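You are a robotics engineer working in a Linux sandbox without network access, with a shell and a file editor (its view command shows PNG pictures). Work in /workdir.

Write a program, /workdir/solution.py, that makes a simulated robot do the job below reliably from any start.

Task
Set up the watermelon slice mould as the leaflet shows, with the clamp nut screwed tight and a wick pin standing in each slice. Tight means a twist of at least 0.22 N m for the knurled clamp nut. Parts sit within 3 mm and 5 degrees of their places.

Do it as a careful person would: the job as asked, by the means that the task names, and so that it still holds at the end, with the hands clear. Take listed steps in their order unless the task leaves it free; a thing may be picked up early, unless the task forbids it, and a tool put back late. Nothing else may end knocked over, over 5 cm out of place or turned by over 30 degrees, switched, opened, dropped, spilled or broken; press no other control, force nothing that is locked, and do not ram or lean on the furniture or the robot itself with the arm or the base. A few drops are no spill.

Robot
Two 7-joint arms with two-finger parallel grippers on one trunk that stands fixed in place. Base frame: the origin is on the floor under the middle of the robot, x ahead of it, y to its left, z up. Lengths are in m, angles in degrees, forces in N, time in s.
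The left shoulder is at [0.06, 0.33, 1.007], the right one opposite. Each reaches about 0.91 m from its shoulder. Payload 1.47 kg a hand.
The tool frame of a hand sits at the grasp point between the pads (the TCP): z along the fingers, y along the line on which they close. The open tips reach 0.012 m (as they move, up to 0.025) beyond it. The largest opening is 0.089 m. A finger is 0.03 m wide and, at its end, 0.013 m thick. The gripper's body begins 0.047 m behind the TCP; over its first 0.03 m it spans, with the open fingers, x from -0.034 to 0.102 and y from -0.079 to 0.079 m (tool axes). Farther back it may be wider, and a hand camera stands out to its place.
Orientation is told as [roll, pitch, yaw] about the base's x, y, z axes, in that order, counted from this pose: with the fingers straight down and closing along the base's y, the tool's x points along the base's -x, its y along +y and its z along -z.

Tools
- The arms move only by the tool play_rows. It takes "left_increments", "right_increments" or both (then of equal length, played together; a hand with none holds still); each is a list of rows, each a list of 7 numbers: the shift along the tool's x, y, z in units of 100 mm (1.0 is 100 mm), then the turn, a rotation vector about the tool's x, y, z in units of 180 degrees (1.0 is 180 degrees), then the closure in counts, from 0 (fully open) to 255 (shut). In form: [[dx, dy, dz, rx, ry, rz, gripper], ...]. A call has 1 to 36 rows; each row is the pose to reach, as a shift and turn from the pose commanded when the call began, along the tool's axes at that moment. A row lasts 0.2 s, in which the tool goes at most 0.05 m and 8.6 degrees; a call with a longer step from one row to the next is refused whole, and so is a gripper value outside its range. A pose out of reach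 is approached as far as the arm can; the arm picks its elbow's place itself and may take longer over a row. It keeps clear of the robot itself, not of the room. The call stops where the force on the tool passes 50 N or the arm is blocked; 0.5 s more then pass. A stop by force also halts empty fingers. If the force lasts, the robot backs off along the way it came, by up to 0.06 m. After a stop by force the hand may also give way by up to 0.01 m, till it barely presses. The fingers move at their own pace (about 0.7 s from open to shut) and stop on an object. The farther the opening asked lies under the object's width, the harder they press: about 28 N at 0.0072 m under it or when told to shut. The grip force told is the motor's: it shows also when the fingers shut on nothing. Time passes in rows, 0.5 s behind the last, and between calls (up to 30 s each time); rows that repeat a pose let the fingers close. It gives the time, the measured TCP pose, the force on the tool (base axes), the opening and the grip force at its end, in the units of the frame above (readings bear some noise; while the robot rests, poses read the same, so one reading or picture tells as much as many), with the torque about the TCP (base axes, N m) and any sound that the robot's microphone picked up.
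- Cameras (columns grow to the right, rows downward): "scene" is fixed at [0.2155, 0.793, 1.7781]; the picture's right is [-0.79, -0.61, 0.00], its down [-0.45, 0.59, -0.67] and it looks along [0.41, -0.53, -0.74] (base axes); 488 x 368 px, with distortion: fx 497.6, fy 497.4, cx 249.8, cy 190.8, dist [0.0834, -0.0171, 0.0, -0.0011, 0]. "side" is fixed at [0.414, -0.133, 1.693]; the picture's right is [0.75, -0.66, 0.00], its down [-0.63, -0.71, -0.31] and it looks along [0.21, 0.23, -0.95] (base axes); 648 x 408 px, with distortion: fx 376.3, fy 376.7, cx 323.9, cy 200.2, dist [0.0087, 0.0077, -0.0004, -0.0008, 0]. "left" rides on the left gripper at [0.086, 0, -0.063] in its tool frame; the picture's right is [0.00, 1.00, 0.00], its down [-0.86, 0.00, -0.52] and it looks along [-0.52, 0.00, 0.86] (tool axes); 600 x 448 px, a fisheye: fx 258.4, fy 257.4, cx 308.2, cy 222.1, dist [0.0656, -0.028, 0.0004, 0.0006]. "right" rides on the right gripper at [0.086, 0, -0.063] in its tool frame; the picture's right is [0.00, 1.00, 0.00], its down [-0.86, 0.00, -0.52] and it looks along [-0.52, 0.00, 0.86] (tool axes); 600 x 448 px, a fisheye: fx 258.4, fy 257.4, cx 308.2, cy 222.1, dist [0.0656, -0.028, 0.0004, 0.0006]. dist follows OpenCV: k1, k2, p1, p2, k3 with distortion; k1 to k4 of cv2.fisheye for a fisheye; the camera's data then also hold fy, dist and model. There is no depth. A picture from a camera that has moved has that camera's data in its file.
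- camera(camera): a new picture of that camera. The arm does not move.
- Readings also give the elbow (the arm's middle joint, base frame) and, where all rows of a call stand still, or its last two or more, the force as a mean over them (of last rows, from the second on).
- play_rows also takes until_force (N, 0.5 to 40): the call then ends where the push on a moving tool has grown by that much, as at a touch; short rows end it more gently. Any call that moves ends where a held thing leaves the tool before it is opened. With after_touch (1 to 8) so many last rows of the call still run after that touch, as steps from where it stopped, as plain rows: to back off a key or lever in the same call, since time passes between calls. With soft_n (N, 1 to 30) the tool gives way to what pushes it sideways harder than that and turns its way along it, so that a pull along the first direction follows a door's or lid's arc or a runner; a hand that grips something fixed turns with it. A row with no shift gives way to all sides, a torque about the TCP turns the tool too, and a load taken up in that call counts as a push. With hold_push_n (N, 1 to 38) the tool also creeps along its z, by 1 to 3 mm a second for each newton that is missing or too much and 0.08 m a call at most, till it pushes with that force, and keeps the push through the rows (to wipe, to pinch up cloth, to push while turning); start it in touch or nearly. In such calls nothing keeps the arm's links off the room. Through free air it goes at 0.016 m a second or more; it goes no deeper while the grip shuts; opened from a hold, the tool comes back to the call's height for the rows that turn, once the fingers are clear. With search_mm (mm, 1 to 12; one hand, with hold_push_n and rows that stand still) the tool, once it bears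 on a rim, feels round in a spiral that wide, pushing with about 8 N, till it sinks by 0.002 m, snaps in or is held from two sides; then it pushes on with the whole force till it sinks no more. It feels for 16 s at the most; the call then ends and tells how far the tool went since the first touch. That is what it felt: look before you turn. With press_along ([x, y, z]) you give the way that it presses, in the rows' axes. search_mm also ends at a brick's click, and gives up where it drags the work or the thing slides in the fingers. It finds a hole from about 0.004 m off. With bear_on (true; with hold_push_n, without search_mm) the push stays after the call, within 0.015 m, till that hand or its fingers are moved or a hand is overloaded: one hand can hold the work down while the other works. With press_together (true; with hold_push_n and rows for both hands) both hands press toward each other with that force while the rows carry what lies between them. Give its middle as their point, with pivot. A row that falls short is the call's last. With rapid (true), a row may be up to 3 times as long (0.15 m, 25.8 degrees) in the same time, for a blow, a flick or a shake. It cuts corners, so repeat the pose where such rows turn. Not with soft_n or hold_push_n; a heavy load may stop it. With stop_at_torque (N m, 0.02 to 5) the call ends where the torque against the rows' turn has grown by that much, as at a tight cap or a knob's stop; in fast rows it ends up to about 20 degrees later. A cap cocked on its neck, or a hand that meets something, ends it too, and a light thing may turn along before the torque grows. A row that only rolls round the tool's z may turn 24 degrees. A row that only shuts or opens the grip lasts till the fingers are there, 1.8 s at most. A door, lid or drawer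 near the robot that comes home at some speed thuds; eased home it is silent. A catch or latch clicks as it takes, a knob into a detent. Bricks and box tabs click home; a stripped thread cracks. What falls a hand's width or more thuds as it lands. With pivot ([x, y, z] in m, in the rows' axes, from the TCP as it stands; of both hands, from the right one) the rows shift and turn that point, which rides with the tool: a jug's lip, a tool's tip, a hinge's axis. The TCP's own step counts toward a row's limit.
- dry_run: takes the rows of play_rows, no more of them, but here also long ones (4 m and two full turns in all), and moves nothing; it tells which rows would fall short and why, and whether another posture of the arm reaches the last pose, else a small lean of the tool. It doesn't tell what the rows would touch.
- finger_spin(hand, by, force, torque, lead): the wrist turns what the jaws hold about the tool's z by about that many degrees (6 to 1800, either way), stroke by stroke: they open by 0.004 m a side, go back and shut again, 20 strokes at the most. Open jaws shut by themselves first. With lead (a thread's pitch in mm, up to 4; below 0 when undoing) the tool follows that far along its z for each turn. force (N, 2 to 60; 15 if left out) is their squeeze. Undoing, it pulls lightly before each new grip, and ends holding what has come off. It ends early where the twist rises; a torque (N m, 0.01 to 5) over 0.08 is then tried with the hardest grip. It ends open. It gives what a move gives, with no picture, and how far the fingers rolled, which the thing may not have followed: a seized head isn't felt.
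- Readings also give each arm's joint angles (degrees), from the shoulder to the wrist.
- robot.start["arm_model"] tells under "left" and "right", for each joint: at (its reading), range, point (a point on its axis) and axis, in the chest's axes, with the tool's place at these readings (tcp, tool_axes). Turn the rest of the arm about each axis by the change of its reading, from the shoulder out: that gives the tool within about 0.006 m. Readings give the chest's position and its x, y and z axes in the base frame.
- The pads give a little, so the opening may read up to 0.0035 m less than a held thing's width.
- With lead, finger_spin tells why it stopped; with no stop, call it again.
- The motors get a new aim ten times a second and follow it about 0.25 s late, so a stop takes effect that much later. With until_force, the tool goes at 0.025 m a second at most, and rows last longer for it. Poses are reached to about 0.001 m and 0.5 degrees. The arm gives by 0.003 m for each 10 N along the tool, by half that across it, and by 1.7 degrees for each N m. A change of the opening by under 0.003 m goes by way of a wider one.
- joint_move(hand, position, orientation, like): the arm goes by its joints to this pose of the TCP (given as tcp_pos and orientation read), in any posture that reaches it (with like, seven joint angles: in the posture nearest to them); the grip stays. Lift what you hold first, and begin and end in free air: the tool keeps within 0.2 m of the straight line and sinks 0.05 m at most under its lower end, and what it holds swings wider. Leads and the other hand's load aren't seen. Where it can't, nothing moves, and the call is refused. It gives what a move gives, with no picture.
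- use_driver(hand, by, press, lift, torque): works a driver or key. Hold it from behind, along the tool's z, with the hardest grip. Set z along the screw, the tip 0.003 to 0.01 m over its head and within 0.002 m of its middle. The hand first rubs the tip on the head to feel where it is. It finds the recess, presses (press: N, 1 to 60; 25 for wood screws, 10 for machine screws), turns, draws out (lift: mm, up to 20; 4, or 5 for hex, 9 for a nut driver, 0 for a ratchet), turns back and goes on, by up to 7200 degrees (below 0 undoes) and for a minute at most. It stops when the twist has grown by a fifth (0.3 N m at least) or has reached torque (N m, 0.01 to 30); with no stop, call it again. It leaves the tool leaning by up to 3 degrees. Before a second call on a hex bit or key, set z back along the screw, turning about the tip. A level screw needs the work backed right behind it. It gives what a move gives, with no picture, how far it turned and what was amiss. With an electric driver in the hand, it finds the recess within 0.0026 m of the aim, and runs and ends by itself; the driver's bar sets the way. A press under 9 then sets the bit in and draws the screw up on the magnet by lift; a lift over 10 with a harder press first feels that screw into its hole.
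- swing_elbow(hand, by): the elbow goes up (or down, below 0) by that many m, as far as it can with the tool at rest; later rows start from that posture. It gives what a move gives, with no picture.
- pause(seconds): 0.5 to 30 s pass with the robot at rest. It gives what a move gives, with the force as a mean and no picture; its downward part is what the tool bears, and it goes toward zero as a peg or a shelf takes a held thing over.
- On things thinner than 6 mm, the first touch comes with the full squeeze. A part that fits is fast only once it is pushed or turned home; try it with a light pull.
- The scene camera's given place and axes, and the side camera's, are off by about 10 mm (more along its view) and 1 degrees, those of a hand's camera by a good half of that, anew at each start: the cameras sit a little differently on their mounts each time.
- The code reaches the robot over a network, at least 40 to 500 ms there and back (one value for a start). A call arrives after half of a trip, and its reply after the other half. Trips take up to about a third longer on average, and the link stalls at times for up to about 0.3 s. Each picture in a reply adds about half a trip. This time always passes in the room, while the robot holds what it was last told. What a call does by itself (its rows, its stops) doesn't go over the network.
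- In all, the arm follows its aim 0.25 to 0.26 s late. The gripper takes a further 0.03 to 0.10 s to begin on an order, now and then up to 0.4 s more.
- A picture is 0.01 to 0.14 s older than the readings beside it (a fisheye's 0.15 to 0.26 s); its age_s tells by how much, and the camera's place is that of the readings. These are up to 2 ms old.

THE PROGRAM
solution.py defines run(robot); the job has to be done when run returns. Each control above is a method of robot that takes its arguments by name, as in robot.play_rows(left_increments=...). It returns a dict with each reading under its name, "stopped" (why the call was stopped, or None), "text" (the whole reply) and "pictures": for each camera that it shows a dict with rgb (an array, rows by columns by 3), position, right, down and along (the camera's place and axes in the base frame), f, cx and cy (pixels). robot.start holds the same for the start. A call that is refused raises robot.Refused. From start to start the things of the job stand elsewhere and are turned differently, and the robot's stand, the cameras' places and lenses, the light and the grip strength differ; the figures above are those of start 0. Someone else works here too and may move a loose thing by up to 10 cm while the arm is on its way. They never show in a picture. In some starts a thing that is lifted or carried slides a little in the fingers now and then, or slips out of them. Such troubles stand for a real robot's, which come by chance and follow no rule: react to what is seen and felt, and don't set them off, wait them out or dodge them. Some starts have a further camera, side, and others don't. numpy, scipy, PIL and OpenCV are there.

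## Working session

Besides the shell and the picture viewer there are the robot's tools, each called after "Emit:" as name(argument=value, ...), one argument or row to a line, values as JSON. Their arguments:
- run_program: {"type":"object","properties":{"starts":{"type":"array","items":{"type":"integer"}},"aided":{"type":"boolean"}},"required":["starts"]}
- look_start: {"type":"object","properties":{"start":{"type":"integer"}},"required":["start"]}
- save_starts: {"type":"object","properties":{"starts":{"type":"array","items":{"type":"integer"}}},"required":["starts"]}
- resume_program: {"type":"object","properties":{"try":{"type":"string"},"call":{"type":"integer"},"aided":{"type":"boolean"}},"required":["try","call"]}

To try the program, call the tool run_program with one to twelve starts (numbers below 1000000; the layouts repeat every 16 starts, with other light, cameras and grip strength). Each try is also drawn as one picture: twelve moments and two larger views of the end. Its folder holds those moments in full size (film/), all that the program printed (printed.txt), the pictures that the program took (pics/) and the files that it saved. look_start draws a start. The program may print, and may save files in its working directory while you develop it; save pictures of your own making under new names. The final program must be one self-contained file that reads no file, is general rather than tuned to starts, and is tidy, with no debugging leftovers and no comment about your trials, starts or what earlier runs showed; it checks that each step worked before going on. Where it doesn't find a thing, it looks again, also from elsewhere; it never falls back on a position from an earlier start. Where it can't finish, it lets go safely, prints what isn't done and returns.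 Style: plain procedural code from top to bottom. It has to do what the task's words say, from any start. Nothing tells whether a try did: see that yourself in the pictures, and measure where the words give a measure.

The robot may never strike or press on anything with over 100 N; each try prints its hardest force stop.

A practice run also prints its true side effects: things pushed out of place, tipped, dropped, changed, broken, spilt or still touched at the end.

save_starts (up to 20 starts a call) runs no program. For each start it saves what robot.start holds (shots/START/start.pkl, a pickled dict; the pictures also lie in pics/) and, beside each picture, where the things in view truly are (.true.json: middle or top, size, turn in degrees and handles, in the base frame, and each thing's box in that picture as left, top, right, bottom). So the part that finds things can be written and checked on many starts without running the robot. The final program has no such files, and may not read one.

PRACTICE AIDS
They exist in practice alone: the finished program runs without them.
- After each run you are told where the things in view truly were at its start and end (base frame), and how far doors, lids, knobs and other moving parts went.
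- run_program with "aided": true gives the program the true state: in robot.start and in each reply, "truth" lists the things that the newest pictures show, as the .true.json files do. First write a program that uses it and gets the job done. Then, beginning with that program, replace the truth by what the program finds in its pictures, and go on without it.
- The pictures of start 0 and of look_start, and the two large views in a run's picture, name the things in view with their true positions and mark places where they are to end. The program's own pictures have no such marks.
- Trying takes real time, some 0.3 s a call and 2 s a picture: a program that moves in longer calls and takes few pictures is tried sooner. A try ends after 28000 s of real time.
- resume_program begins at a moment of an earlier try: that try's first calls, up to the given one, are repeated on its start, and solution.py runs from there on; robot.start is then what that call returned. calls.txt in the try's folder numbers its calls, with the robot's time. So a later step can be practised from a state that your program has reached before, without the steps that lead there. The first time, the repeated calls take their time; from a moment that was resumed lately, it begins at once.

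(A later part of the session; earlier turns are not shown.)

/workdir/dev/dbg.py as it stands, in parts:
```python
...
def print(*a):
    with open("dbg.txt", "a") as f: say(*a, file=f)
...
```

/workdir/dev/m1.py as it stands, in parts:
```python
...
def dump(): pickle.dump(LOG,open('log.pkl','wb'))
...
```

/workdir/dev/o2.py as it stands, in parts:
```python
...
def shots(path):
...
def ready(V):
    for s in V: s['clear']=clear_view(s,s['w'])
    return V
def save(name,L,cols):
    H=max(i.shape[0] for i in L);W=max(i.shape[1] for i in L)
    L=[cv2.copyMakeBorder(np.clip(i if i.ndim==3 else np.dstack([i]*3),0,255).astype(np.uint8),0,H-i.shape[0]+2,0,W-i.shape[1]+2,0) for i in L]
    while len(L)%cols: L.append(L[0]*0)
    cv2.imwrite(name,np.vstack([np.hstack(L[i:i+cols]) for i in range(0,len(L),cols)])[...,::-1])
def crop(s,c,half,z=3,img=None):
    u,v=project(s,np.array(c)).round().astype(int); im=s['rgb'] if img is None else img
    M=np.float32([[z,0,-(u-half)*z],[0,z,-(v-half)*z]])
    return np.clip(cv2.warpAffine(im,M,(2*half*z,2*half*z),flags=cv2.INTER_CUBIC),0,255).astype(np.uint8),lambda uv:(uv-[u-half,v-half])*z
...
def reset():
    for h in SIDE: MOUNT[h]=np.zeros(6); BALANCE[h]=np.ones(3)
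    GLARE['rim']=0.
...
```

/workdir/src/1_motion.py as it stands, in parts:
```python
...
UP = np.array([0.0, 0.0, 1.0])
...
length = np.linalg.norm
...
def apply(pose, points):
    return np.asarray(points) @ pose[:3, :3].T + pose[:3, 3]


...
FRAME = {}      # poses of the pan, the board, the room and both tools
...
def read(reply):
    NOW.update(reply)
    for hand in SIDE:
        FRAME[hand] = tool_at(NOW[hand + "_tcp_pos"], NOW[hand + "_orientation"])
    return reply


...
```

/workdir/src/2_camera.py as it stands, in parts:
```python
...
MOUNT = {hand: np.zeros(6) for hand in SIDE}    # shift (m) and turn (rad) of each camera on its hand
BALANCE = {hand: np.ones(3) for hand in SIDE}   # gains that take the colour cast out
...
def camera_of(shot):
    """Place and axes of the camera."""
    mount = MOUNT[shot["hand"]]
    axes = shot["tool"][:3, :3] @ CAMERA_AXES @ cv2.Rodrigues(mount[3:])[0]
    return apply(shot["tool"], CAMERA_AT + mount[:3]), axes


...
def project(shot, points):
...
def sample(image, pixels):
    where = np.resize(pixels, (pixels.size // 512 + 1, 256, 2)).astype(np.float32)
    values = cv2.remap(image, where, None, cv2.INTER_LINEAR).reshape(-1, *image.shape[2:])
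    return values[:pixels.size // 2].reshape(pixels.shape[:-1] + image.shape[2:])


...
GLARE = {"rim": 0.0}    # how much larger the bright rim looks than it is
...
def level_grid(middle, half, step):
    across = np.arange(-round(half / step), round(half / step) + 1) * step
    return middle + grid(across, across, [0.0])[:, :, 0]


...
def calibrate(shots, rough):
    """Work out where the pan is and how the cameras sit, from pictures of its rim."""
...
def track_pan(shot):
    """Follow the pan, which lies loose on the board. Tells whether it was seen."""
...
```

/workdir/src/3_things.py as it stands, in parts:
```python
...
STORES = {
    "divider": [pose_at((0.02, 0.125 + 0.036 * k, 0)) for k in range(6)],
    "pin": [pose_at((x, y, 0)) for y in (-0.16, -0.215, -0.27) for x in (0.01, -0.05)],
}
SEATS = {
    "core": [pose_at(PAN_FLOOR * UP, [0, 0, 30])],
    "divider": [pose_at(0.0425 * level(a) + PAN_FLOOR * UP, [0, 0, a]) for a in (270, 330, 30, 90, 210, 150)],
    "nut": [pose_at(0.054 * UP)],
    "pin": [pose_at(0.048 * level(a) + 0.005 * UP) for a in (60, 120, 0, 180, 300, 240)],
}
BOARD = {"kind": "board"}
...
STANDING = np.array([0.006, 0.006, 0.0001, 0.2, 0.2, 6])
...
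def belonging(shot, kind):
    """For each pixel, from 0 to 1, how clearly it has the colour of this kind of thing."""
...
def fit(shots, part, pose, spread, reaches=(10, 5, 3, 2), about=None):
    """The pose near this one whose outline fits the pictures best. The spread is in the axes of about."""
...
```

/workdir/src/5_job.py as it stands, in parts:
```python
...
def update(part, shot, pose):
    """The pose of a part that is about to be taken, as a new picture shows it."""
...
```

```bash
cd /workdir && grep -n -A200 "PLAN pin" runs/018_start211/printed.txt | cut -c1-220 | head -130; cat shots/0/pics/*scene.true.json | head -c 2500
```

```text
197:PLAN pin 8 c217 t391 left pan [  0.  10. 150.] [  0.  10. 209.] [-4. 19.] [ 0.6451 -0.0799  0.7387]
198-  [pic 40 left]
199-  board [-0.0282  0.2908 -0.0251]
200-  match [52.] [0.75]
201-   update pin true-est [-0.3  0.2  0.4] dyaw -0.0 tilt 2 est 1.9
202-   at c224 t410 err [-0.5  1.1 -0.9] F [-0.2, 0.0, -0.5] Mz -0.01 w 0.0276
203-   shut c225 t411 err [-0.5  1.2 -0.9] F [0.7, 0.0, -0.2] Mz 0.0 w 0.0122
204-   lifted pin true-est [-1.7  0.9  0.2] dyaw -0.1 tilt 1 est 0.1
205-  [pic 41 left]
206-   pan [0.6337 0.0813 0.7388] -0.62 [([0.634, 0.081, 0.768], -91.0)]
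207-   hover pin true-est [-1.3 -1.   0.6] dyaw -0.3 tilt 1 est 0.2
208-  match [28.] [0.]
209-   entry -3.5 c230 t420 err [0.1 0.5 0. ] F [1.4, 0.7, 0.6] Mz -0.01 w 0.0122
210-   down -0.4 c231 t421 err [ 0.1 -0.8  1.6] F [-1.2, 0.3, 3.2] Mz -0.01 w 0.0122
211-   rock c232 t423 err [ 0.3  0.6 -0.7] F [-0.9, 3.2, 0.6] Mz -0.02 w 0.0122
212-   rock c233 t425 err [ 0.2 -1.  -0.7] F [-0.7, -1.6, 1.3] Mz 0.01 w 0.0122
213-   in pin true-est [-1.7 -0.4  0.6] dyaw -0.3 tilt 1 est 0.3
214-  [pic 42 left]
215-   seated pin true-est [0.6 0.1 0.3] dyaw -1.4 tilt 6 est 5.5
216-  off [-0.0398 -0.0007  0.0024] 5.501329387867255
217-  match [52.] [0.6923]
218:PLAN pin 9 c237 t429 left pan [  0.  10. 135.] [  0.  10. 149.] [ 4. 19.] [ 0.5851 -0.0799  0.7387]
219-  [pic 43 left]
220-  board [-0.2147  0.4647 -0.0143]
221-  match [52.] [0.75]
222-   update pin true-est [-0.3 -0.3  0.4] dyaw 0.0 tilt 2 est 2.1
223-   at c242 t444 err [-0.1  0.3 -0.1] F [0.1, 0.4, 0.1] Mz 0.02 w 0.0276
224-   shut c243 t445 err [-0.1  0.2  0. ] F [0.9, -1.7, -0.2] Mz -0.01 w 0.0117
225-   lifted pin true-est [0.5 0.3 0.3] dyaw 0.0 tilt 0 est 0.0
226-  [pic 44 left]
227-   pan [0.6334 0.0811 0.7388] -0.60 [([0.634, 0.081, 0.768], -91.0)]
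228-   hover pin true-est [-0.4 -0.2  0.6] dyaw -0.4 tilt 0 est 0.1
229-  match [26.] [0.4231]
230-   entry -3.4 c248 t453 err [-0.5 -0.2  0.1] F [0.3, 1.0, 0.2] Mz 0.01 w 0.0117
231-   down -0.4 c249 t455 err [ 0.4 -0.3  1.6] F [-0.6, 1.6, 3.6] Mz 0.05 w 0.0117
232-   rock c250 t456 err [-0.3  0.6 -0.6] F [0.3, 2.8, 1.0] Mz -0.01 w 0.0117
233-   rock c251 t458 err [-0.8 -0.4  0.5] F [-0.1, -1.2, -0.4] Mz 0.0 w 0.0117
234-   in pin true-est [1.  0.2 0.5] dyaw 0.6 tilt 3 est 0.1
235-  [pic 45 left]
236-   seated pin true-est [0.2 0.5 0.2] dyaw 0.6 tilt 3 est 2.5
237-  off [-0.0229  0.0122 -0.0014] 2.4627743404594153
238-  match [55.] [0.5455]
239:PLAN pin 10 c255 t462 right pan [  0.  15. 195.] [  0.  15. 209.] [-4. 19.] [ 0.6451 -0.1349  0.7387]
240-  [pic 46 right]
241-  board [-0.2228  0.8511 -0.0085]
242-  match [46.] [0.7826]
243-   update pin true-est [-0.1 -0.2  0.3] dyaw 0.0 tilt 2 est 2.2
244-   at c263 t480 err [ 0.3 -0.6 -0.3] F [1.1, -0.4, -1.2] Mz -0.04 w 0.0279
245-   shut c264 t481 err [ 0.3 -0.6 -0.2] F [0.2, 0.4, 0.6] Mz -0.01 w 0.0116
246-   lifted pin true-est [1.  0.6 0.6] dyaw 0.0 tilt 1 est 0.0
247-  [pic 47 right]
248-   pan [0.6335 0.0814 0.7388] -0.65 [([0.634, 0.081, 0.768], -91.0)]
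249-   hover pin true-est [0.3 0.9 0.6] dyaw -0.4 tilt 1 est 0.2
250-  match [21.] [0.0476]
251-   entry -2.8 c269 t490 err [0.  0.6 0.7] F [0.3, -0.3, -0.4] Mz -0.02 w 0.0116
252-   down -0.1 c270 t491 err [ 0.1 -0.1  1.9] F [-0.1, -1.3, 1.8] Mz 0.02 w 0.0116
253-   rock c271 t493 err [ 1.3  0.3 -0.2] F [1.5, -1.7, -0.1] Mz 0.01 w 0.0116
254-   rock c272 t495 err [-0.2  1.   0.3] F [-0.8, 0.0, 0.6] Mz -0.01 w 0.0116
255-   in pin true-est [-0.5 -0.  -0.1] dyaw -0.4 tilt 5 est 0.3
256-  [pic 48 right]
257-   seated pin true-est [1.1 0.6 0.2] dyaw -0.3 tilt 5 est 3.4
258-  off [-0.0017 -0.0018 -0.0033] 3.3862322145793775
259-  match [46.] [0.7174]
260:PLAN pin 11 c276 t499 left pan [  0.  10. 135.] [  0.  10. 149.] [ 4. 19.] [ 0.5851 -0.1349  0.7387]
261-  [pic 49 left]
262-  board [-0.0212 -0.9972  0.0135]
263-  match [51.] [0.902]
264-   update pin true-est [ 0.1 -0.2  0.3] dyaw 0.0 tilt 2 est 2.4
265-   at c282 t519 err [ 0.5 -0.1 -0.3] F [0.1, 0.0, -0.5] Mz 0.02 w 0.0276
266-   shut c283 t520 err [ 0.5 -0.1 -0.1] F [0.4, 0.0, 0.5] Mz -0.04 w 0.0117
267-   lifted pin true-est [ 0.7 -1.1 -0.2] dyaw 0.0 tilt 2 est 0.1
268-  [pic 50 left]
269-   pan [0.6336 0.0813 0.7388] -0.65 [([0.634, 0.081, 0.768], -91.0)]
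270-   hover pin true-est [ 0.7 -0.3  0.1] dyaw -0.3 tilt 2 est 0.3
271-  match [26.] [0.5385]
272-   entry -3.5 c288 t528 err [ 0.3  0.5 -0. ] F [-0.5, 0.0, 0.3] Mz 0.02 w 0.0117
273-   down -0.2 c289 t530 err [ 0.2 -1.1  1.8] F [-1.7, 0.3, 5.2] Mz 0.02 w 0.0117
274-   rock c290 t532 err [-0.3 -1.4 -0.7] F [-2.4, 0.0, -0.1] Mz 0.0 w 0.0117
275-   rock c291 t534 err [ 0.6 -0.4 -0.5] F [2.2, 1.5, -0.4] Mz -0.01 w 0.0117
276-   in pin true-est [ 1.6 -0.1  0.4] dyaw 0.7 tilt 2 est 0.4
277-  [pic 51 left]
278-   seated pin true-est [ 2.1 -1.   0.2] dyaw 0.6 tilt 5 est 2.1
279-  off [-0.0064 -0.0086  0.0005] 2.114183273802328
280-  match [53.] [0.5472]
281:PLAN pin 12 c295 t538 right pan [  0.  10. 195.] [  0.  10. 269.] [ 4. 19.] [ 0.6451 -0.1899  0.7387]
282-  [pic 52 right]
283-  board [ 0.5436 -0.3907  0.0205]
284-  match [48.] [0.9583]
285-   update pin true-est [0.2 0.2 0.3] dyaw -0.0 tilt 2 est 2.4
286-   at c301 t555 err [ 0.  -0.2 -0.4] F [0.2, -0.2, -1.0] Mz 0.03 w 0.0275
287-   shut c302 t557 err [-0.1 -0.2 -0.4] F [0.1, 0.5, 0.9] Mz 0.02 w 0.0114
288-   lifted pin true-est [-1.1 -0.3 -0. ] dyaw -0.0 tilt 2 est 0.1
289-  [pic 53 right]
290-   pan [0.6337 0.081  0.7388] -0.67 [([0.634, 0.081, 0.768], -91.0)]
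291-   hover pin true-est [ 0.2 -1.4 -0.1] dyaw -0.0 tilt 2 est 0.1
292-  match [22.] [0.]
293-   entry -3.3 c307 t566 err [-0.3 -0.   0.2] F [0.2, 0.2, 1.2] Mz 0.04 w 0.0114
294-   down 0.0 c308 t567 err [-0.4  0.4  2. ] F [0.8, 0.3, 2.9] Mz -0.01 w 0.0114
295-   rock c309 t569 err [ 0.4 -1.1  0. ] F [3.7, -1.3, 0.5] Mz -0.01 w 0.0114
296-   rock c310 t571 err [-0.7  0.3 -0.2] F [-0.1, 1.8, 0.6] Mz -0.01 w 0.0114
297-   in pin true-est [-0.2 -0.8  0.2] dyaw -0.3 tilt 4 est 0.1
298-  [pic 54 right]
299-   seated pin true-est [-0.2 -0.4  0.2] dyaw 0.7 tilt 5 est 3.7
300-  off [ 0.0035 -0.0284 -0.0005] 3.70496388223478
301-  match [50.] [0.6]
302:PLAN pin 13 c314 t574 right pan [  0.  10. 195.] [  0.  10. 209.] [ 4. 19.] [ 0.5851 -0.1899  0.7387]
303-  [pic 55 right]
304-  board [ 0.5701 -0.2962  0.0196]
305-  match [47.] [0.9787]
306-   update pin true-est [ 0.  -0.   0.3] dyaw 0.0 tilt 3 est 2.5
307-   at c319 t591 err [-1.7  0.5 -0.3] F [-0.5, 0.5, 0.4] Mz -0.02 w 0.0275
308-   shut c320 t592 err [-1.6  0.5 -0.2] F [-0.2, 0.1, 0.5] Mz 0.02 w 0.0116
309-   lifted pin true-est [ 0.4 -0.8  0.6] dyaw 0.0 tilt 3 est 0.0
310-  [pic 56 right]
311-   pan [0.6334 0.081  0.7388] -0.72 [([0.634, 0.081, 0.768], -91.0)]
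312-   hover pin true-est [0.8 0.3 0.6] dyaw -0.2 tilt 3 est 0.2
313-  match [22.] [0.4545]
314-   entry -3.4 c325 t600 err [-0.2 -0.1  0.1] F [1.1, 0.1, 1.2] Mz -0.03 w 0.0116
315-   down 0.1 c326 t602 err [ 0.4 -0.1  2.1] F [-0.9, -0.5, 3.3] Mz 0.01 w 0.0116
316-   rock c327 t604 err [ 0.1 -0.7 -0.9] F [-0.4, -1.9, 0.7] Mz 0.0 w 0.0116
317-   rock c328 t606 err [-0.3  0.4  0.9] F [-0.3, 2.1, 0.4] Mz 0.0 w 0.0116
318-   in pin true-est [1.4 1.1 0.1] dyaw 0.7 tilt 1 est 0.2
319-  [pic 57 right]
320-   seated pin true-est [-0.4  0.2  0.3] dyaw 0.7 tilt 5 est 4.0
321-  off [-0.0087 -0.0245 -0.0014] 4.015341761273298
322-  match [50.] [0.58]
323-END t613
{"time_s": 0.0, "things": [{"name": "grooved mould core", "centre": [0.609, 0.356, 0.755], "size": [0.034, 0.034, 0.032], "yaw": 53.0, "tilt": 0, "foot_top_z": [0.739, 0.771], "box": [220, 288, 235, 307]}, {"name": "mould divider", "centre": [0.705, 0.385, 0.763], "size": [0.06, 0.002, 0.048], "yaw": 0.0, "tilt": 0, "foot_top_z": [0.739, 0.787], "box": [177, 274, 198, 293]}, {"name": "mould divider", "centre": [0.705, 0.349, 0.763], "size": [0.06, 0.002, 0.048], "yaw": 0.0, "tilt": 0, "foot_top_z": [0.739, 0.787], "box": [188, 264, 208, 281]}, {"name": "mould divider", "centre": [0.705, 0.313, 0.763], "size": [0.06, 0.002, 0.048], "yaw": 0.0, "tilt": 0, "foot_top_z": [0.739, 0.787], "box": [198, 253, 218, 271]}, {"name": "mould divider", "centre": [0.705, 0.277, 0.763], "size": [0.06, 0.002, 0.048], "yaw": 0.0, "tilt": 0, "foot_top_z": [0.739, 0.787], "box": [207, 244, 227, 262]}, {"name": "mould divider", "centre": [0.705, 0.241, 0.763], "size": [0.06, 0.002, 0.048], "yaw": 0.0, "tilt": 0, "foot_top_z": [0.739, 0.787], "box": [217, 235, 237, 252]}, {"name": "mould divider", "centre": [0.705, 0.205, 0.763], "size": [0.06, 0.002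, 0.048], "yaw": 0.0, "tilt": 0, "foot_top_z": [0.739, 0.787], "box": [226, 226, 245, 242]}, {"name": "wick pin", "centre": [0.634, -0.081, 0.769], "size": [0.012, 0.012, 0.06], "yaw": 0.0, "tilt": 2, "foot_top_z": [0.739, 0.799], "box": [318, 170, 324, 183]}, {"name": "wick pin", "centre": [0.636, -0.136, 0.769], "size": [0.012, 0.012, 0.06], "yaw": 0.0, "tilt": 2, "foot_top_z": [0.739, 0.799], "box": [329, 159, 333, 172]}, {"name": "wick pin", "centre": [0.635, -0.189, 0.769], "size": [0.012, 0.012, 0.06], "yaw": 0.0, "tilt": 2, "foot_top_z": [0.739, 0.799], "box": [338, 148, 343, 161]}, {"name": "wick pin", "centre": [0.695, -0.079, 0.769], "size": [0.012, 0.012, 0.06], "yaw": 0.0, "tilt": 2, "foot_top_z": [0.739, 0.799], "box": [299, 162, 304, 174]}, {"name": "wick pin", "centre": [0.695, -0.134, 0.769], "size": [0.012, 0.012, 0.06], "yaw": 0.0, "tilt": 2, "foot_top_z": [0.739, 0.799], "box": [310, 151, 315, 163]}, {"name": "wick pin", "centre": [0.694, -0.19, 0.769], "size": [0.012, 0.012, 0.06], "yaw": 0.0, "tilt": 2, "foot_top_z": [0.739, 0.799], "box": [321, 140, 325, 153]}, {"name": "knurled clamp nut", "centre": [0.842, -0.103, 0.758], "size": [0.038, 0.038, 0.038], "yaw": 138.0, "tilt": 0, "foot_top_z": [0.739, 0.777], "box": [258, 139, 270, 156]}]}
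```

```bash
cd /workdir && ls v | tail -40; ls -t v | head -5; cat dev/t1.py | head -30
```

```text
V.pkl
V2.pkl
a.png
b.png
cal.pkl
scenes.png
a.png
cal.pkl
b.png
V2.pkl
V.pkl
import time
exec(open('dev/m1.py').read()); exec(open('dev/p1.py').read())
LAY={0:((0.685,0.08),(0.609,0.356),(0.842,-0.103)),1:((0.635,0.03),(0.64,0.418),(0.539,-0.13)),2:((0.685,-0.02),(0.673,0.364),(0.853,0.194)),3:((0.635,0.08),(0.551,0.327),(0.808,0.281)),4:((0.635,0.08),(0.722,0.264),(0.836,0.206)),5:((0.635,0.03),(0.798,0.27),(0.561,0.151)),6:((0.635,0.03),(0.799,0.214),(0.733,0.254)),7:((0.635,0.08),(0.582,0.354),(0.731,-0.192)),8:((0.635,0.08),(0.721,0.256),(0.777,-0.167)),9:((0.635,0.08),(0.556,0.34),(0.70,-0.223)),10:((0.635,-0.07),(0.753,-0.024),(0.54,-0.319)),11:((0.735,0.08),(0.677,0.305),(0.859,0.178)),12:((0.635,0.08),(0.778,-0.062),(0.535,-0.186)),13:((0.635,0.13),(0.578,0.256),(0.784,-0.084)),14:((0.635,0.13),(0.725,0.426),(0.695,-0.138)),15:((0.685,0.13),(0.807,-0.064),(0.686,-0.192))}
def f(p): return None if p is None else '%s t%d gx%d %d>%d %s c%.0f'%(p['hand'][0],p['tilt'],p['grip'][0]*1000,p['pick'],p['place'],[int(c*1000) for c in p['clear']],p['cost'])
for k in (0,1,3,4,10,11,12,14,15):
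    pan,core,nut=LAY[k]; PAN.update(at=np.array([*pan,0.739]),yaw=0.); t0=time.time()
    core=np.array([*core,0.739]); nut=np.array([*nut,0.739])
    rack=[onboard(.02,.125+.036*i) for i in range(6)]; pins=[onboard(x,y) for y in(-.16,-.215,-.27) for x in(.01,-.05)]
    W=lambda L,g: sum([g(p) for p in L],[])
    F=fixtures(); wp=W(pins,lambda p:post(p,.007,.06)); wr=W(rack,lambda p:divider_walls(p,0))
    print(k,'core',f(plan(core+.023*UP,range(10,370,60),polar(0,0,.038),range(0,360,60),.015,.052,.044,F+wp+wr+post(nut,.019,.038),.739,(.08,.06))))
    done=post(polar(0,0,.015),.017,.032); out=[]
    for i,th in enumerate((330,30,90,270,150,210)):
        out.append(f(plan(rack[i]+.034*UP,(0,180),polar(.0425,th,.049),(th,th+180),.015,.02,.01,F+wp+W(rack[i+1:],lambda p:divider_walls(p,0))+post(nut,.019,.038)+done,.739,(.07,.055),shifts=(0,))))
        done+=divider_walls(polar(.0425,th,.015),th)
    print('   div',out)
    print('   nut',f(plan(nut+.029*UP,range(0,360,15),polar(0,0,.083),range(0,360,15),.016,.05,.042,F+wp+done,.739,(.08,.03))),'vertical',round(stretch('left',polar(0,0,.102),[0,0,180]),4))
    done+=post(polar(0,0,.047),.016,.038); out=[]
    for i,th in enumerate((60,120,0,180,300,240)):
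        out.append(f(plan(pins[i]+.054*UP,range(0,360,15),polar(.048,th,.057),range(0,360,15),.019,.028,.017,F+W(pins[i+1:],lambda p:post(p,.007,.06))+done,.739,(.08,.075))))
        done+=post(polar(.048,th,.001),.007,.06)
    print('   pin',out,round(time.time()-t0,1))
```

```bash
cd /workdir && cat > dev/q1.py <<'E'
import pickle,sys,numpy as np
for run in sys.argv[1:]:
    L=pickle.load(open(f'runs/{run}/log.pkl','rb')); last=None
    print(run)
    for n,(tag,r) in enumerate(L):
        if 'time' in r: t=r['time']
        if 'truth' not in r: continue
        T=r['truth']; pan=[x for x in T if 'pan' in x['name'].split()]
        if pan: P=np.array(pan[0]['centre'])
        if n<5: continue
        row=['   .      ']*6
        for x in T:
            if 'pin' in x['name'].split():
                d=np.array(x['centre'])-P
                if np.hypot(*d[:2])<0.06 and d[2]<0.008:
                    k=int(round(np.degrees(np.arctan2(d[1],d[0]))/60))%6; a=np.radians(60*k)
                    e=(d[:2]-0.048*np.array([np.cos(a),np.sin(a)]))*1000
                    row[k]='%d(%+.0f,%+.0f)y%-4.0f'%(x['tilt'],*e,x['yaw'])
        s=' '.join('%-14s'%c for c in row)
        if s!=last and any('(' in c for c in row): print('%4d %5.0f %-16s'%(n,t,tag),s)
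        last=s
E
python3 dev/q1.py 018_start205 018_start211 | cut -c1-130
```

```text
018_start205
 233   406 play_rows           .           2(+0,-1)y59       .              .              .              .          
 234   408 play_rows           .           3(+0,-2)y59       .              .              .              .          
 235   409 play_rows           .           0(+1,+0)y59       .              .              .              .          
 237   411 play_rows           .           2(+0,+0)y59       .              .              .              .          
 251   438 play_rows           .           2(+0,+0)y59    0(-0,+0)y-1       .              .              .          
 252   440 play_rows           .           2(+0,+0)y59    3(+1,-1)y-1       .              .              .          
 253   442 play_rows           .           2(+0,+1)y59    1(-0,+1)y-1       .              .              .          
 254   443 play_rows           .           2(+0,+1)y59    2(-0,+1)y-1       .              .              .          
 269   468 play_rows        1(+0,-1)y-1    3(+0,+1)y59    2(-0,+1)y-1       .              .              .          
 270   470 play_rows        1(-1,-1)y-1    3(+0,+1)y59    3(-0,+1)y-1       .              .              .          
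 271   472 play_rows        3(+1,-2)y-2    3(+0,+1)y59    3(-0,+2)y-1       .              .              .          
 273   474 play_rows        8(+3,-2)y-1    3(+0,+1)y59    3(-0,+2)y-1       .              .              .          
 287   499 play_rows        8(+3,-2)y-1    3(+0,+1)y59    3(-0,+2)y-1    2(+1,-0)y14       .              .          
 288   500 play_rows        8(+3,-2)y-1    4(+0,+1)y59    3(-0,+2)y-1    5(+2,-0)y14       .              .          
 289   502 play_rows        8(+3,-2)y-1    4(+0,+1)y59    3(-0,+2)y-1    1(-0,+1)y14       .              .          
 290   503 play_rows        8(+3,-2)y-1    4(+0,+1)y59    4(-0,+2)y-1    1(-0,-0)y14       .              .          
 291   504 play_rows        8(+3,-2)y-1    4(+0,+1)y59    7(-1,+3)y-1    6(+2,-1)y14       .              .          
 292   506 play_rows        8(+3,-2)y-1    5(+0,+1)y59    7(-1,+3)y-1    6(+2,-1)y14       .              .          
 300   522 play_rows        8(+3,-2)y-1    5(+0,+2)y59    7(-1,+3)y-1    6(+2,-1)y14       .              .          
 301   525 play_rows        8(+3,-2)y-1    6(+0,+2)y59    7(-1,+3)y-1    6(+2,-1)y14       .              .          
 305   531 play_rows        8(+3,-2)y-1    6(+0,+2)y59    7(-1,+3)y-1    6(+2,-1)y14       .           2(-2,-0)y14   
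 306   533 play_rows        8(+3,-2)y-1    6(+0,+2)y59    7(-1,+3)y-1    6(+2,-1)y14       .           4(-2,+1)y14   
 307   534 play_rows        8(+3,-2)y-1    6(+0,+2)y59    7(-1,+3)y-1    6(+2,-1)y14       .           1(-1,-0)y14   
 308   535 play_rows        8(+3,-3)y-1    6(+0,+2)y59    7(-1,+3)y-1    6(+2,-1)y14       .           1(-1,-0)y14   
 309   537 play_rows        8(+3,-3)y-1    6(+0,+2)y59    7(-1,+3)y-1    6(+2,-1)y14       .           2(-1,-1)y13   
 326   568 play_rows        8(+3,-3)y-1    6(+0,+2)y59    7(-1,+3)y-1    6(+2,-1)y14    2(+0,+1)y14    2(-1,-1)y13   
 327   570 play_rows        8(+3,-3)y-1    6(+0,+2)y59    7(-1,+3)y-1    6(+2,-1)y14    5(+1,+2)y14    2(-1,-1)y13   
 328   572 play_rows        8(+3,-3)y-1    6(+0,+2)y59    7(-1,+3)y-1    6(+2,-1)y14    0(-1,+1)y14    2(-1,-1)y13   
 329   573 play_rows        8(+3,-3)y-1    6(+0,+2)y59    7(-1,+3)y-1    6(+2,-1)y14    1(-1,-0)y14    2(-1,-1)y13   
 330   574 play_rows        8(+3,-3)y-1    6(+0,+2)y59    7(-1,+3)y-1    6(+2,-1)y14    4(+1,+2)y15    2(-1,-1)y13   
018_start211
 231   421 play_rows           .           3(-1,-1)y59       .              .              .              .          
 232   423 play_rows           .           6(-2,-2)y60       .              .              .              .          
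 233   425 play_rows           .           1(+0,+0)y59       .              .              .              .          
 235   427 play_rows           .           6(-2,-1)y58       .              .              .              .          
 249   455 play_rows           .           6(-2,-1)y58    1(-0,+0)y14       .              .              .          
 250   456 play_rows           .           6(-2,-1)y58    3(+1,-1)y14       .              .              .          
 251   458 play_rows           .           6(-2,-1)y58    3(-1,+1)y15       .              .              .          
 270   491 play_rows        1(+0,+0)y14    6(-3,-1)y58    3(-1,+1)y15       .              .              .          
 271   493 play_rows        1(-1,+0)y14    6(-3,-1)y58    3(-1,+1)y15       .              .              .          
 272   495 play_rows        4(+1,+1)y14    6(-3,-1)y58    3(-1,+1)y15       .              .              .          
 273   496 play_rows        5(+2,+1)y14    6(-3,-1)y58    4(-1,+1)y15       .              .              .          
 284   521 play_rows        6(+2,+1)y14    6(-3,-1)y58    4(-1,+1)y15       .              .              .          
 289   530 play_rows        6(+2,+1)y14    6(-3,-1)y58    4(-2,+1)y15    3(+1,-0)y14       .              .          
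 290   532 play_rows        6(+2,+1)y14    6(-3,-1)y58    4(-2,+1)y15    6(+2,-1)y14       .              .          
 291   534 play_rows        6(+2,+1)y14    6(-3,-1)y58    5(-2,+1)y15    2(-0,-0)y15       .              .          
 293   536 play_rows        6(+2,+1)y14    6(-3,-1)y58    5(-2,+1)y15    5(+1,-1)y15       .              .          
 302   557 play_rows        6(+2,+1)y14    6(-3,-1)y58    6(-2,+1)y15    5(+1,-1)y15       .              .          
 303   558 play_rows        6(+2,+1)y14    6(-3,-1)y58    6(-2,+1)y15    6(+1,-1)y15       .              .          
 308   567 play_rows        6(+2,+1)y14    6(-3,-1)y58    6(-2,+1)y15    6(+1,-1)y14       .           2(-1,-1)y74   
 309   569 play_rows        6(+2,+1)y14    6(-3,-1)y58    6(-2,+1)y15    6(+1,-1)y14       .           2(-2,-0)y75   
 310   571 play_rows        6(+2,+1)y14    6(-3,-1)y58    6(-2,+1)y15    6(+1,-1)y14       .           4(-1,-2)y74   
 312   573 play_rows        6(+2,+1)y14    6(-3,-1)y58    6(-2,+1)y15    6(+1,-1)y14       .           5(-1,-2)y75   
 320   592 play_rows        6(+2,+1)y14    6(-3,-1)y58    6(-2,+1)y14    6(+1,-1)y14       .           5(-1,-2)y75   
 326   602 play_rows        6(+2,+1)y14    6(-3,+0)y58    6(-2,+1)y14    6(+1,-1)y14    1(+0,+1)y14    5(-1,-2)y75   
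 327   604 play_rows        6(+2,+1)y14    6(-3,+0)y58    6(-2,+1)y14    6(+1,-1)y14    5(+1,+2)y14    5(-1,-2)y75   
 328   606 play_rows        6(+2,+1)y14    6(-3,+0)y58    6(-2,+1)y14    6(+1,-1)y14    1(-1,-0)y15    5(-1,-2)y75   
 329   607 play_rows        6(+2,+1)y14    6(-3,+0)y58    6(-2,+1)y14    6(+1,-1)y14    1(-1,-0)y15    6(-1,-2)y75   
 330   608 play_rows        6(+2,+1)y14    6(-3,+0)y57    6(-2,+1)y14    6(+1,-1)y14    5(-1,-1)y15    6(-1,-2)y75   
```

```bash
cd /workdir && cat > dev/q2.py <<'E'
exec(open('dev/o2.py').read())
out=[]
for run in ('018_start205','018_start211'):
    V=ready(shots(f'runs/{run}/log.pkl')); reset()
    pan=[t for s in V for t in (s['truth'] or []) if 'pan' in t['name'].split()][0]
    calibrate(V[2:12],np.array(pan['centre'])+[0,0,0.018])
    pickle.dump((MOUNT,BALANCE,GLARE,FRAME),open(f'v/cal_{run}.pkl','wb'))
    s=V[-1]; track_pan(s); print(camera_of(s)[0]-FRAME['pan'][:3,3])
    im,f=crop(s,apply(FRAME['pan'],0.06*UP),130,2); out.append(im)
    out.append(crop(s,apply(FRAME['pan'],0.06*UP),130,2,belonging(s,'pin')*255)[0])
save('v/a.png',out,2)
E
python3 dev/q2.py
```

```text
[ 0.0352 -0.0075  0.2078]
[ 0.0437 -0.009   0.2099]
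```

View /workdir/v/a.png

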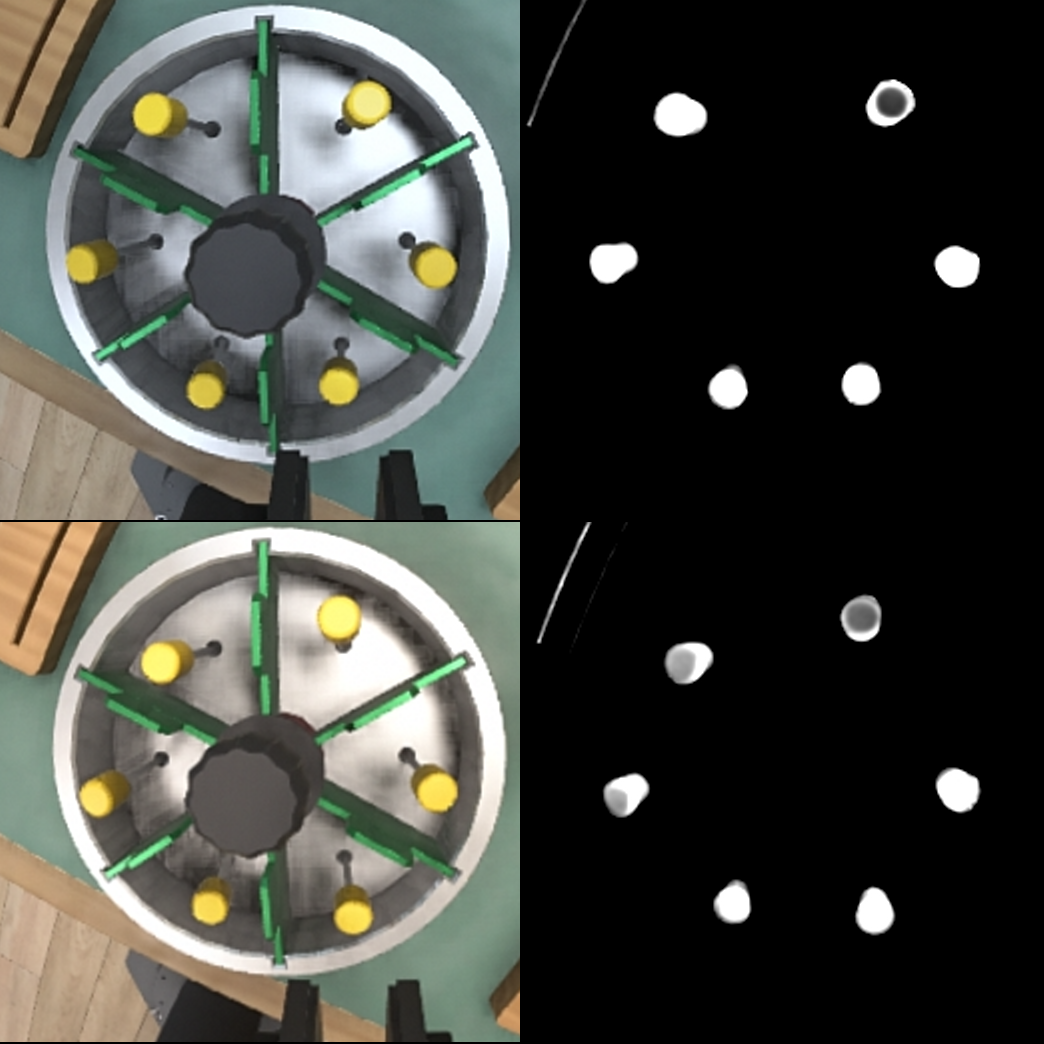

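```bash
cd /workdir && cat > dev/q3.py <<'E'
exec(open('dev/o2.py').read())
def ring_scores(shot, image, places, step, radius, floor):
    pixels = project(shot, places)
    slopes = np.gradient(cv2.GaussianBlur(sample(image, pixels), (0, 0), 1.2))
    weight = sample(shot["clear"], pixels) / (np.hypot(*slopes) + floor)
    around = level_grid(np.zeros(3), radius + 3 * step, step)
    distance = length(around, axis=2) + 1e-9
    ring = np.exp(-0.5 * ((distance - radius) / step) ** 2)
    return -sum(cv2.filter2D(slopes[i] * weight, -1, ring * around[..., i] / distance / ring.sum(), borderType=cv2.BORDER_CONSTANT) for i in (0, 1))
def pin_head(shot, foot, floor=15):
    r,g,b=np.moveaxis(shot["rgb"]*BALANCE[shot["hand"]],2,0)
    places = level_grid(foot + 0.06 * UP, 0.017, 0.0002)
    s = ring_scores(shot, np.float32(np.minimum(r,g)-0.7*b), places, 0.0002, 0.006, floor)
    return places.reshape(-1,3)[s.argmax()], s.max()
for run in ('018_start205','018_start211'):
    V=ready(shots(f'runs/{run}/log.pkl'))
    for a,b in zip((MOUNT,BALANCE,GLARE,FRAME),pickle.load(open(f'v/cal_{run}.pkl','rb'))): a.update(b)
    FRAME['board']=fit(V[2:12],BOARD,FRAME['pan'],STANDING) if FRAME.update(board=FRAME['pan']) is None else 0
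    for s in V[-18:]:
        row=[]
        if length((s['tool']-FRAME['pan'])[:2,3])<0.1:
            track_pan(s); feet=[apply(FRAME['pan'],p[:3,3]) for p in SEATS['pin']]
        else: feet=[apply(FRAME['board'],p[:3,3]) for p in STORES['pin']]
        for foot in feet:
            h,q=pin_head(s,foot); T=[t for t in s['truth'] if 'pin' in t['name'].split() and length(np.array(t['centre'])-foot-0.03*UP)<0.007]
            row.append('%+.1f,%+.1f q%.2f %s'%(*((h-foot)[:2]*1000),q,T[0]['tilt'] if T else '-') if T or q>0.15 else 'q%.2f'%q)
        print(s['hand'][0],' | '.join('%-18s'%c for c in row))
E
python3 dev/q3.py
```

```text
l -1.2,+1.4 q0.29 2  | +2.2,+17.0 q0.01 2 | +1.0,+2.0 q0.27 2  | +2.2,-1.4 q0.28 2  | -1.4,-0.6 q0.33 2  | +1.8,+1.6 q0.28 2 
l q0.03              | q-0.00             | q0.05              | q-0.00             | q0.04              | q-0.00            
l +0.0,+1.8 q0.17 2  | q0.00              | q0.05              | q0.02              | q0.04              | q-0.00            
l q0.10              | -1.0,-1.6 q0.32 2  | +0.8,+2.0 q0.32 2  | +2.2,-1.6 q0.33 2  | -1.4,-0.8 q0.33 2  | +1.8,+1.6 q0.35 2 
l -0.2,+1.6 q0.39 2  | q0.02              | q0.09              | q0.04              | q0.07              | q0.04             
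l -0.2,+1.8 q0.40 2  | -0.2,+1.8 q0.36 2  | q0.08              | q0.04              | q0.07              | q0.04             
l q0.07              | q0.03              | +1.0,+1.6 q0.24 2  | +2.0,+16.4 q0.02 2 | -1.2,-0.6 q0.29 2  | +2.0,+1.6 q0.27 2 
l +13.2,+10.0 q0.00 2 | -17.0,-17.0 q-0.00 2 | q0.03              | q-0.00             | q0.05              | q0.02             
l +17.0,-2.4 q0.00 3 | +7.0,-4.6 q0.02 3  | +6.4,-4.4 q0.33 8  | q-0.00             | q0.05              | q0.04             
l q0.07              | q0.04              | q0.07              | +2.0,-1.6 q0.33 2  | -1.8,-0.6 q0.32 2  | +1.8,+1.6 q0.33 2 
l -0.6,+2.0 q0.36 3  | -0.4,+2.0 q0.35 3  | +5.2,-4.4 q0.43 8  | q0.07              | q0.12              | q0.06             
l -1.0,+3.2 q0.36 5  | -2.0,+5.2 q0.31 7  | +5.2,-4.4 q0.40 8  | +4.4,-4.8 q0.38 6  | q0.10              | q0.05             
l q-0.00             | q-0.00             | q-0.00             | q0.00              | -1.6,-0.6 q0.24 2  | +9.0,+12.0 q0.00 2
l +11.8,-13.6 q0.00 6 | -17.0,-17.0 q-0.00 7 | +6.0,-4.4 q0.40 8  | -17.0,-17.0 q-0.00 6 | q0.02              | q0.00             
l +2.0,-4.8 q0.07 6  | -17.0,-17.0 q-0.00 7 | +5.8,-4.4 q0.38 8  | -17.0,-17.0 q-0.00 6 | +0.2,-2.6 q0.15 2  | q0.01             
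r q0.10              | q0.09              | q0.07              | q0.06              | q0.09              | +1.8,+2.2 q0.34 3 
r -0.8,+4.8 q0.46 6  | -2.0,+5.8 q0.35 7  | +5.8,-4.2 q0.47 8  | +4.4,-4.2 q0.42 6  | +0.6,-2.2 q0.44 2  | q0.10             
r -0.8,+5.0 q0.45 6  | -2.0,+6.0 q0.34 7  | +5.8,-4.2 q0.43 8  | +4.4,-4.0 q0.42 6  | +0.6,-2.2 q0.43 2  | +3.2,+2.6 q0.45 4 
l -1.2,+1.6 q0.35 2  | +7.0,-15.4 q0.01 2 | +0.6,+2.0 q0.31 2  | +2.2,-1.6 q0.33 2  | -1.6,-0.4 q0.38 2  | +1.6,+1.8 q0.33 2 
l q0.04              | q0.02              | q0.07              | q-0.00             | q0.09              | q-0.00            
l +0.0,+2.0 q0.20 6  | q0.03              | q0.07              | q0.01              | q0.07              | q0.02             
l q0.12              | -1.6,-1.6 q0.39 2  | +0.0,+2.2 q0.40 2  | +1.4,-1.4 q0.40 2  | -2.2,-0.4 q0.41 2  | +1.0,+1.8 q0.41 2 
l -5.0,-1.2 q0.45 6  | q0.03              | q0.11              | q0.09              | q0.07              | q0.05             
l -5.4,-1.0 q0.45 6  | -2.2,+1.2 q0.44 3  | q0.11              | q0.04              | q0.08              | q0.05             
r q0.07              | q0.03              | +0.4,+2.4 q0.30 2  | +1.4,-1.6 q0.12 2  | -1.8,-0.8 q0.21 2  | -13.0,+16.8 q0.04 2
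r -4.8,-0.6 q0.36 6  | +8.8,+0.4 q0.06 3  | q0.07              | q-0.00             | q0.01              | q-0.00            
r -5.2,-0.4 q0.34 6  | -2.6,+1.6 q0.26 4  | +5.2,+2.0 q0.38 5  | q-0.00             | q0.02              | q0.04             
l q0.11              | q0.08              | q0.09              | +1.8,-1.8 q0.39 2  | -2.2,-0.6 q0.43 2  | +1.4,+1.6 q0.41 2 
l -5.6,-1.0 q0.48 6  | -2.8,+1.0 q0.34 4  | +4.4,+1.8 q0.50 6  | q0.08              | q0.12              | q0.07             
l -5.6,-0.8 q0.47 6  | -4.0,+1.4 q0.42 5  | +4.6,+2.0 q0.48 6  | +3.6,-4.0 q0.46 5  | q0.11              | q0.06             
r q0.06              | q0.04              | q0.02              | q0.05              | -2.0,-0.4 q0.30 2  | +1.2,+1.8 q0.10 2 
r -5.4,-0.2 q0.43 6  | -4.4,+2.4 q0.40 6  | +4.8,+2.8 q0.48 6  | +3.8,-3.2 q0.37 6  | q0.05              | q0.04             
r -5.6,+0.0 q0.41 6  | -4.4,+2.2 q0.40 6  | +4.8,+2.8 q0.45 6  | +4.2,-3.6 q0.40 6  | +0.2,-3.8 q0.34 5  | q0.04             
r q0.11              | q0.10              | q0.08              | q0.06              | q0.10              | +1.8,+2.0 q0.35 3 
r -5.2,-0.6 q0.46 6  | -4.0,+1.8 q0.36 6  | +5.0,+2.6 q0.47 6  | +4.6,-4.0 q0.41 6  | +0.8,-4.2 q0.44 5  | q0.11             
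r -5.4,-0.4 q0.44 6  | -4.0,+1.8 q0.37 6  | +4.8,+2.6 q0.43 6  | +4.6,-4.2 q0.40 6  | +0.4,-4.8 q0.43 6  | +1.0,-4.0 q0.43 5 
```

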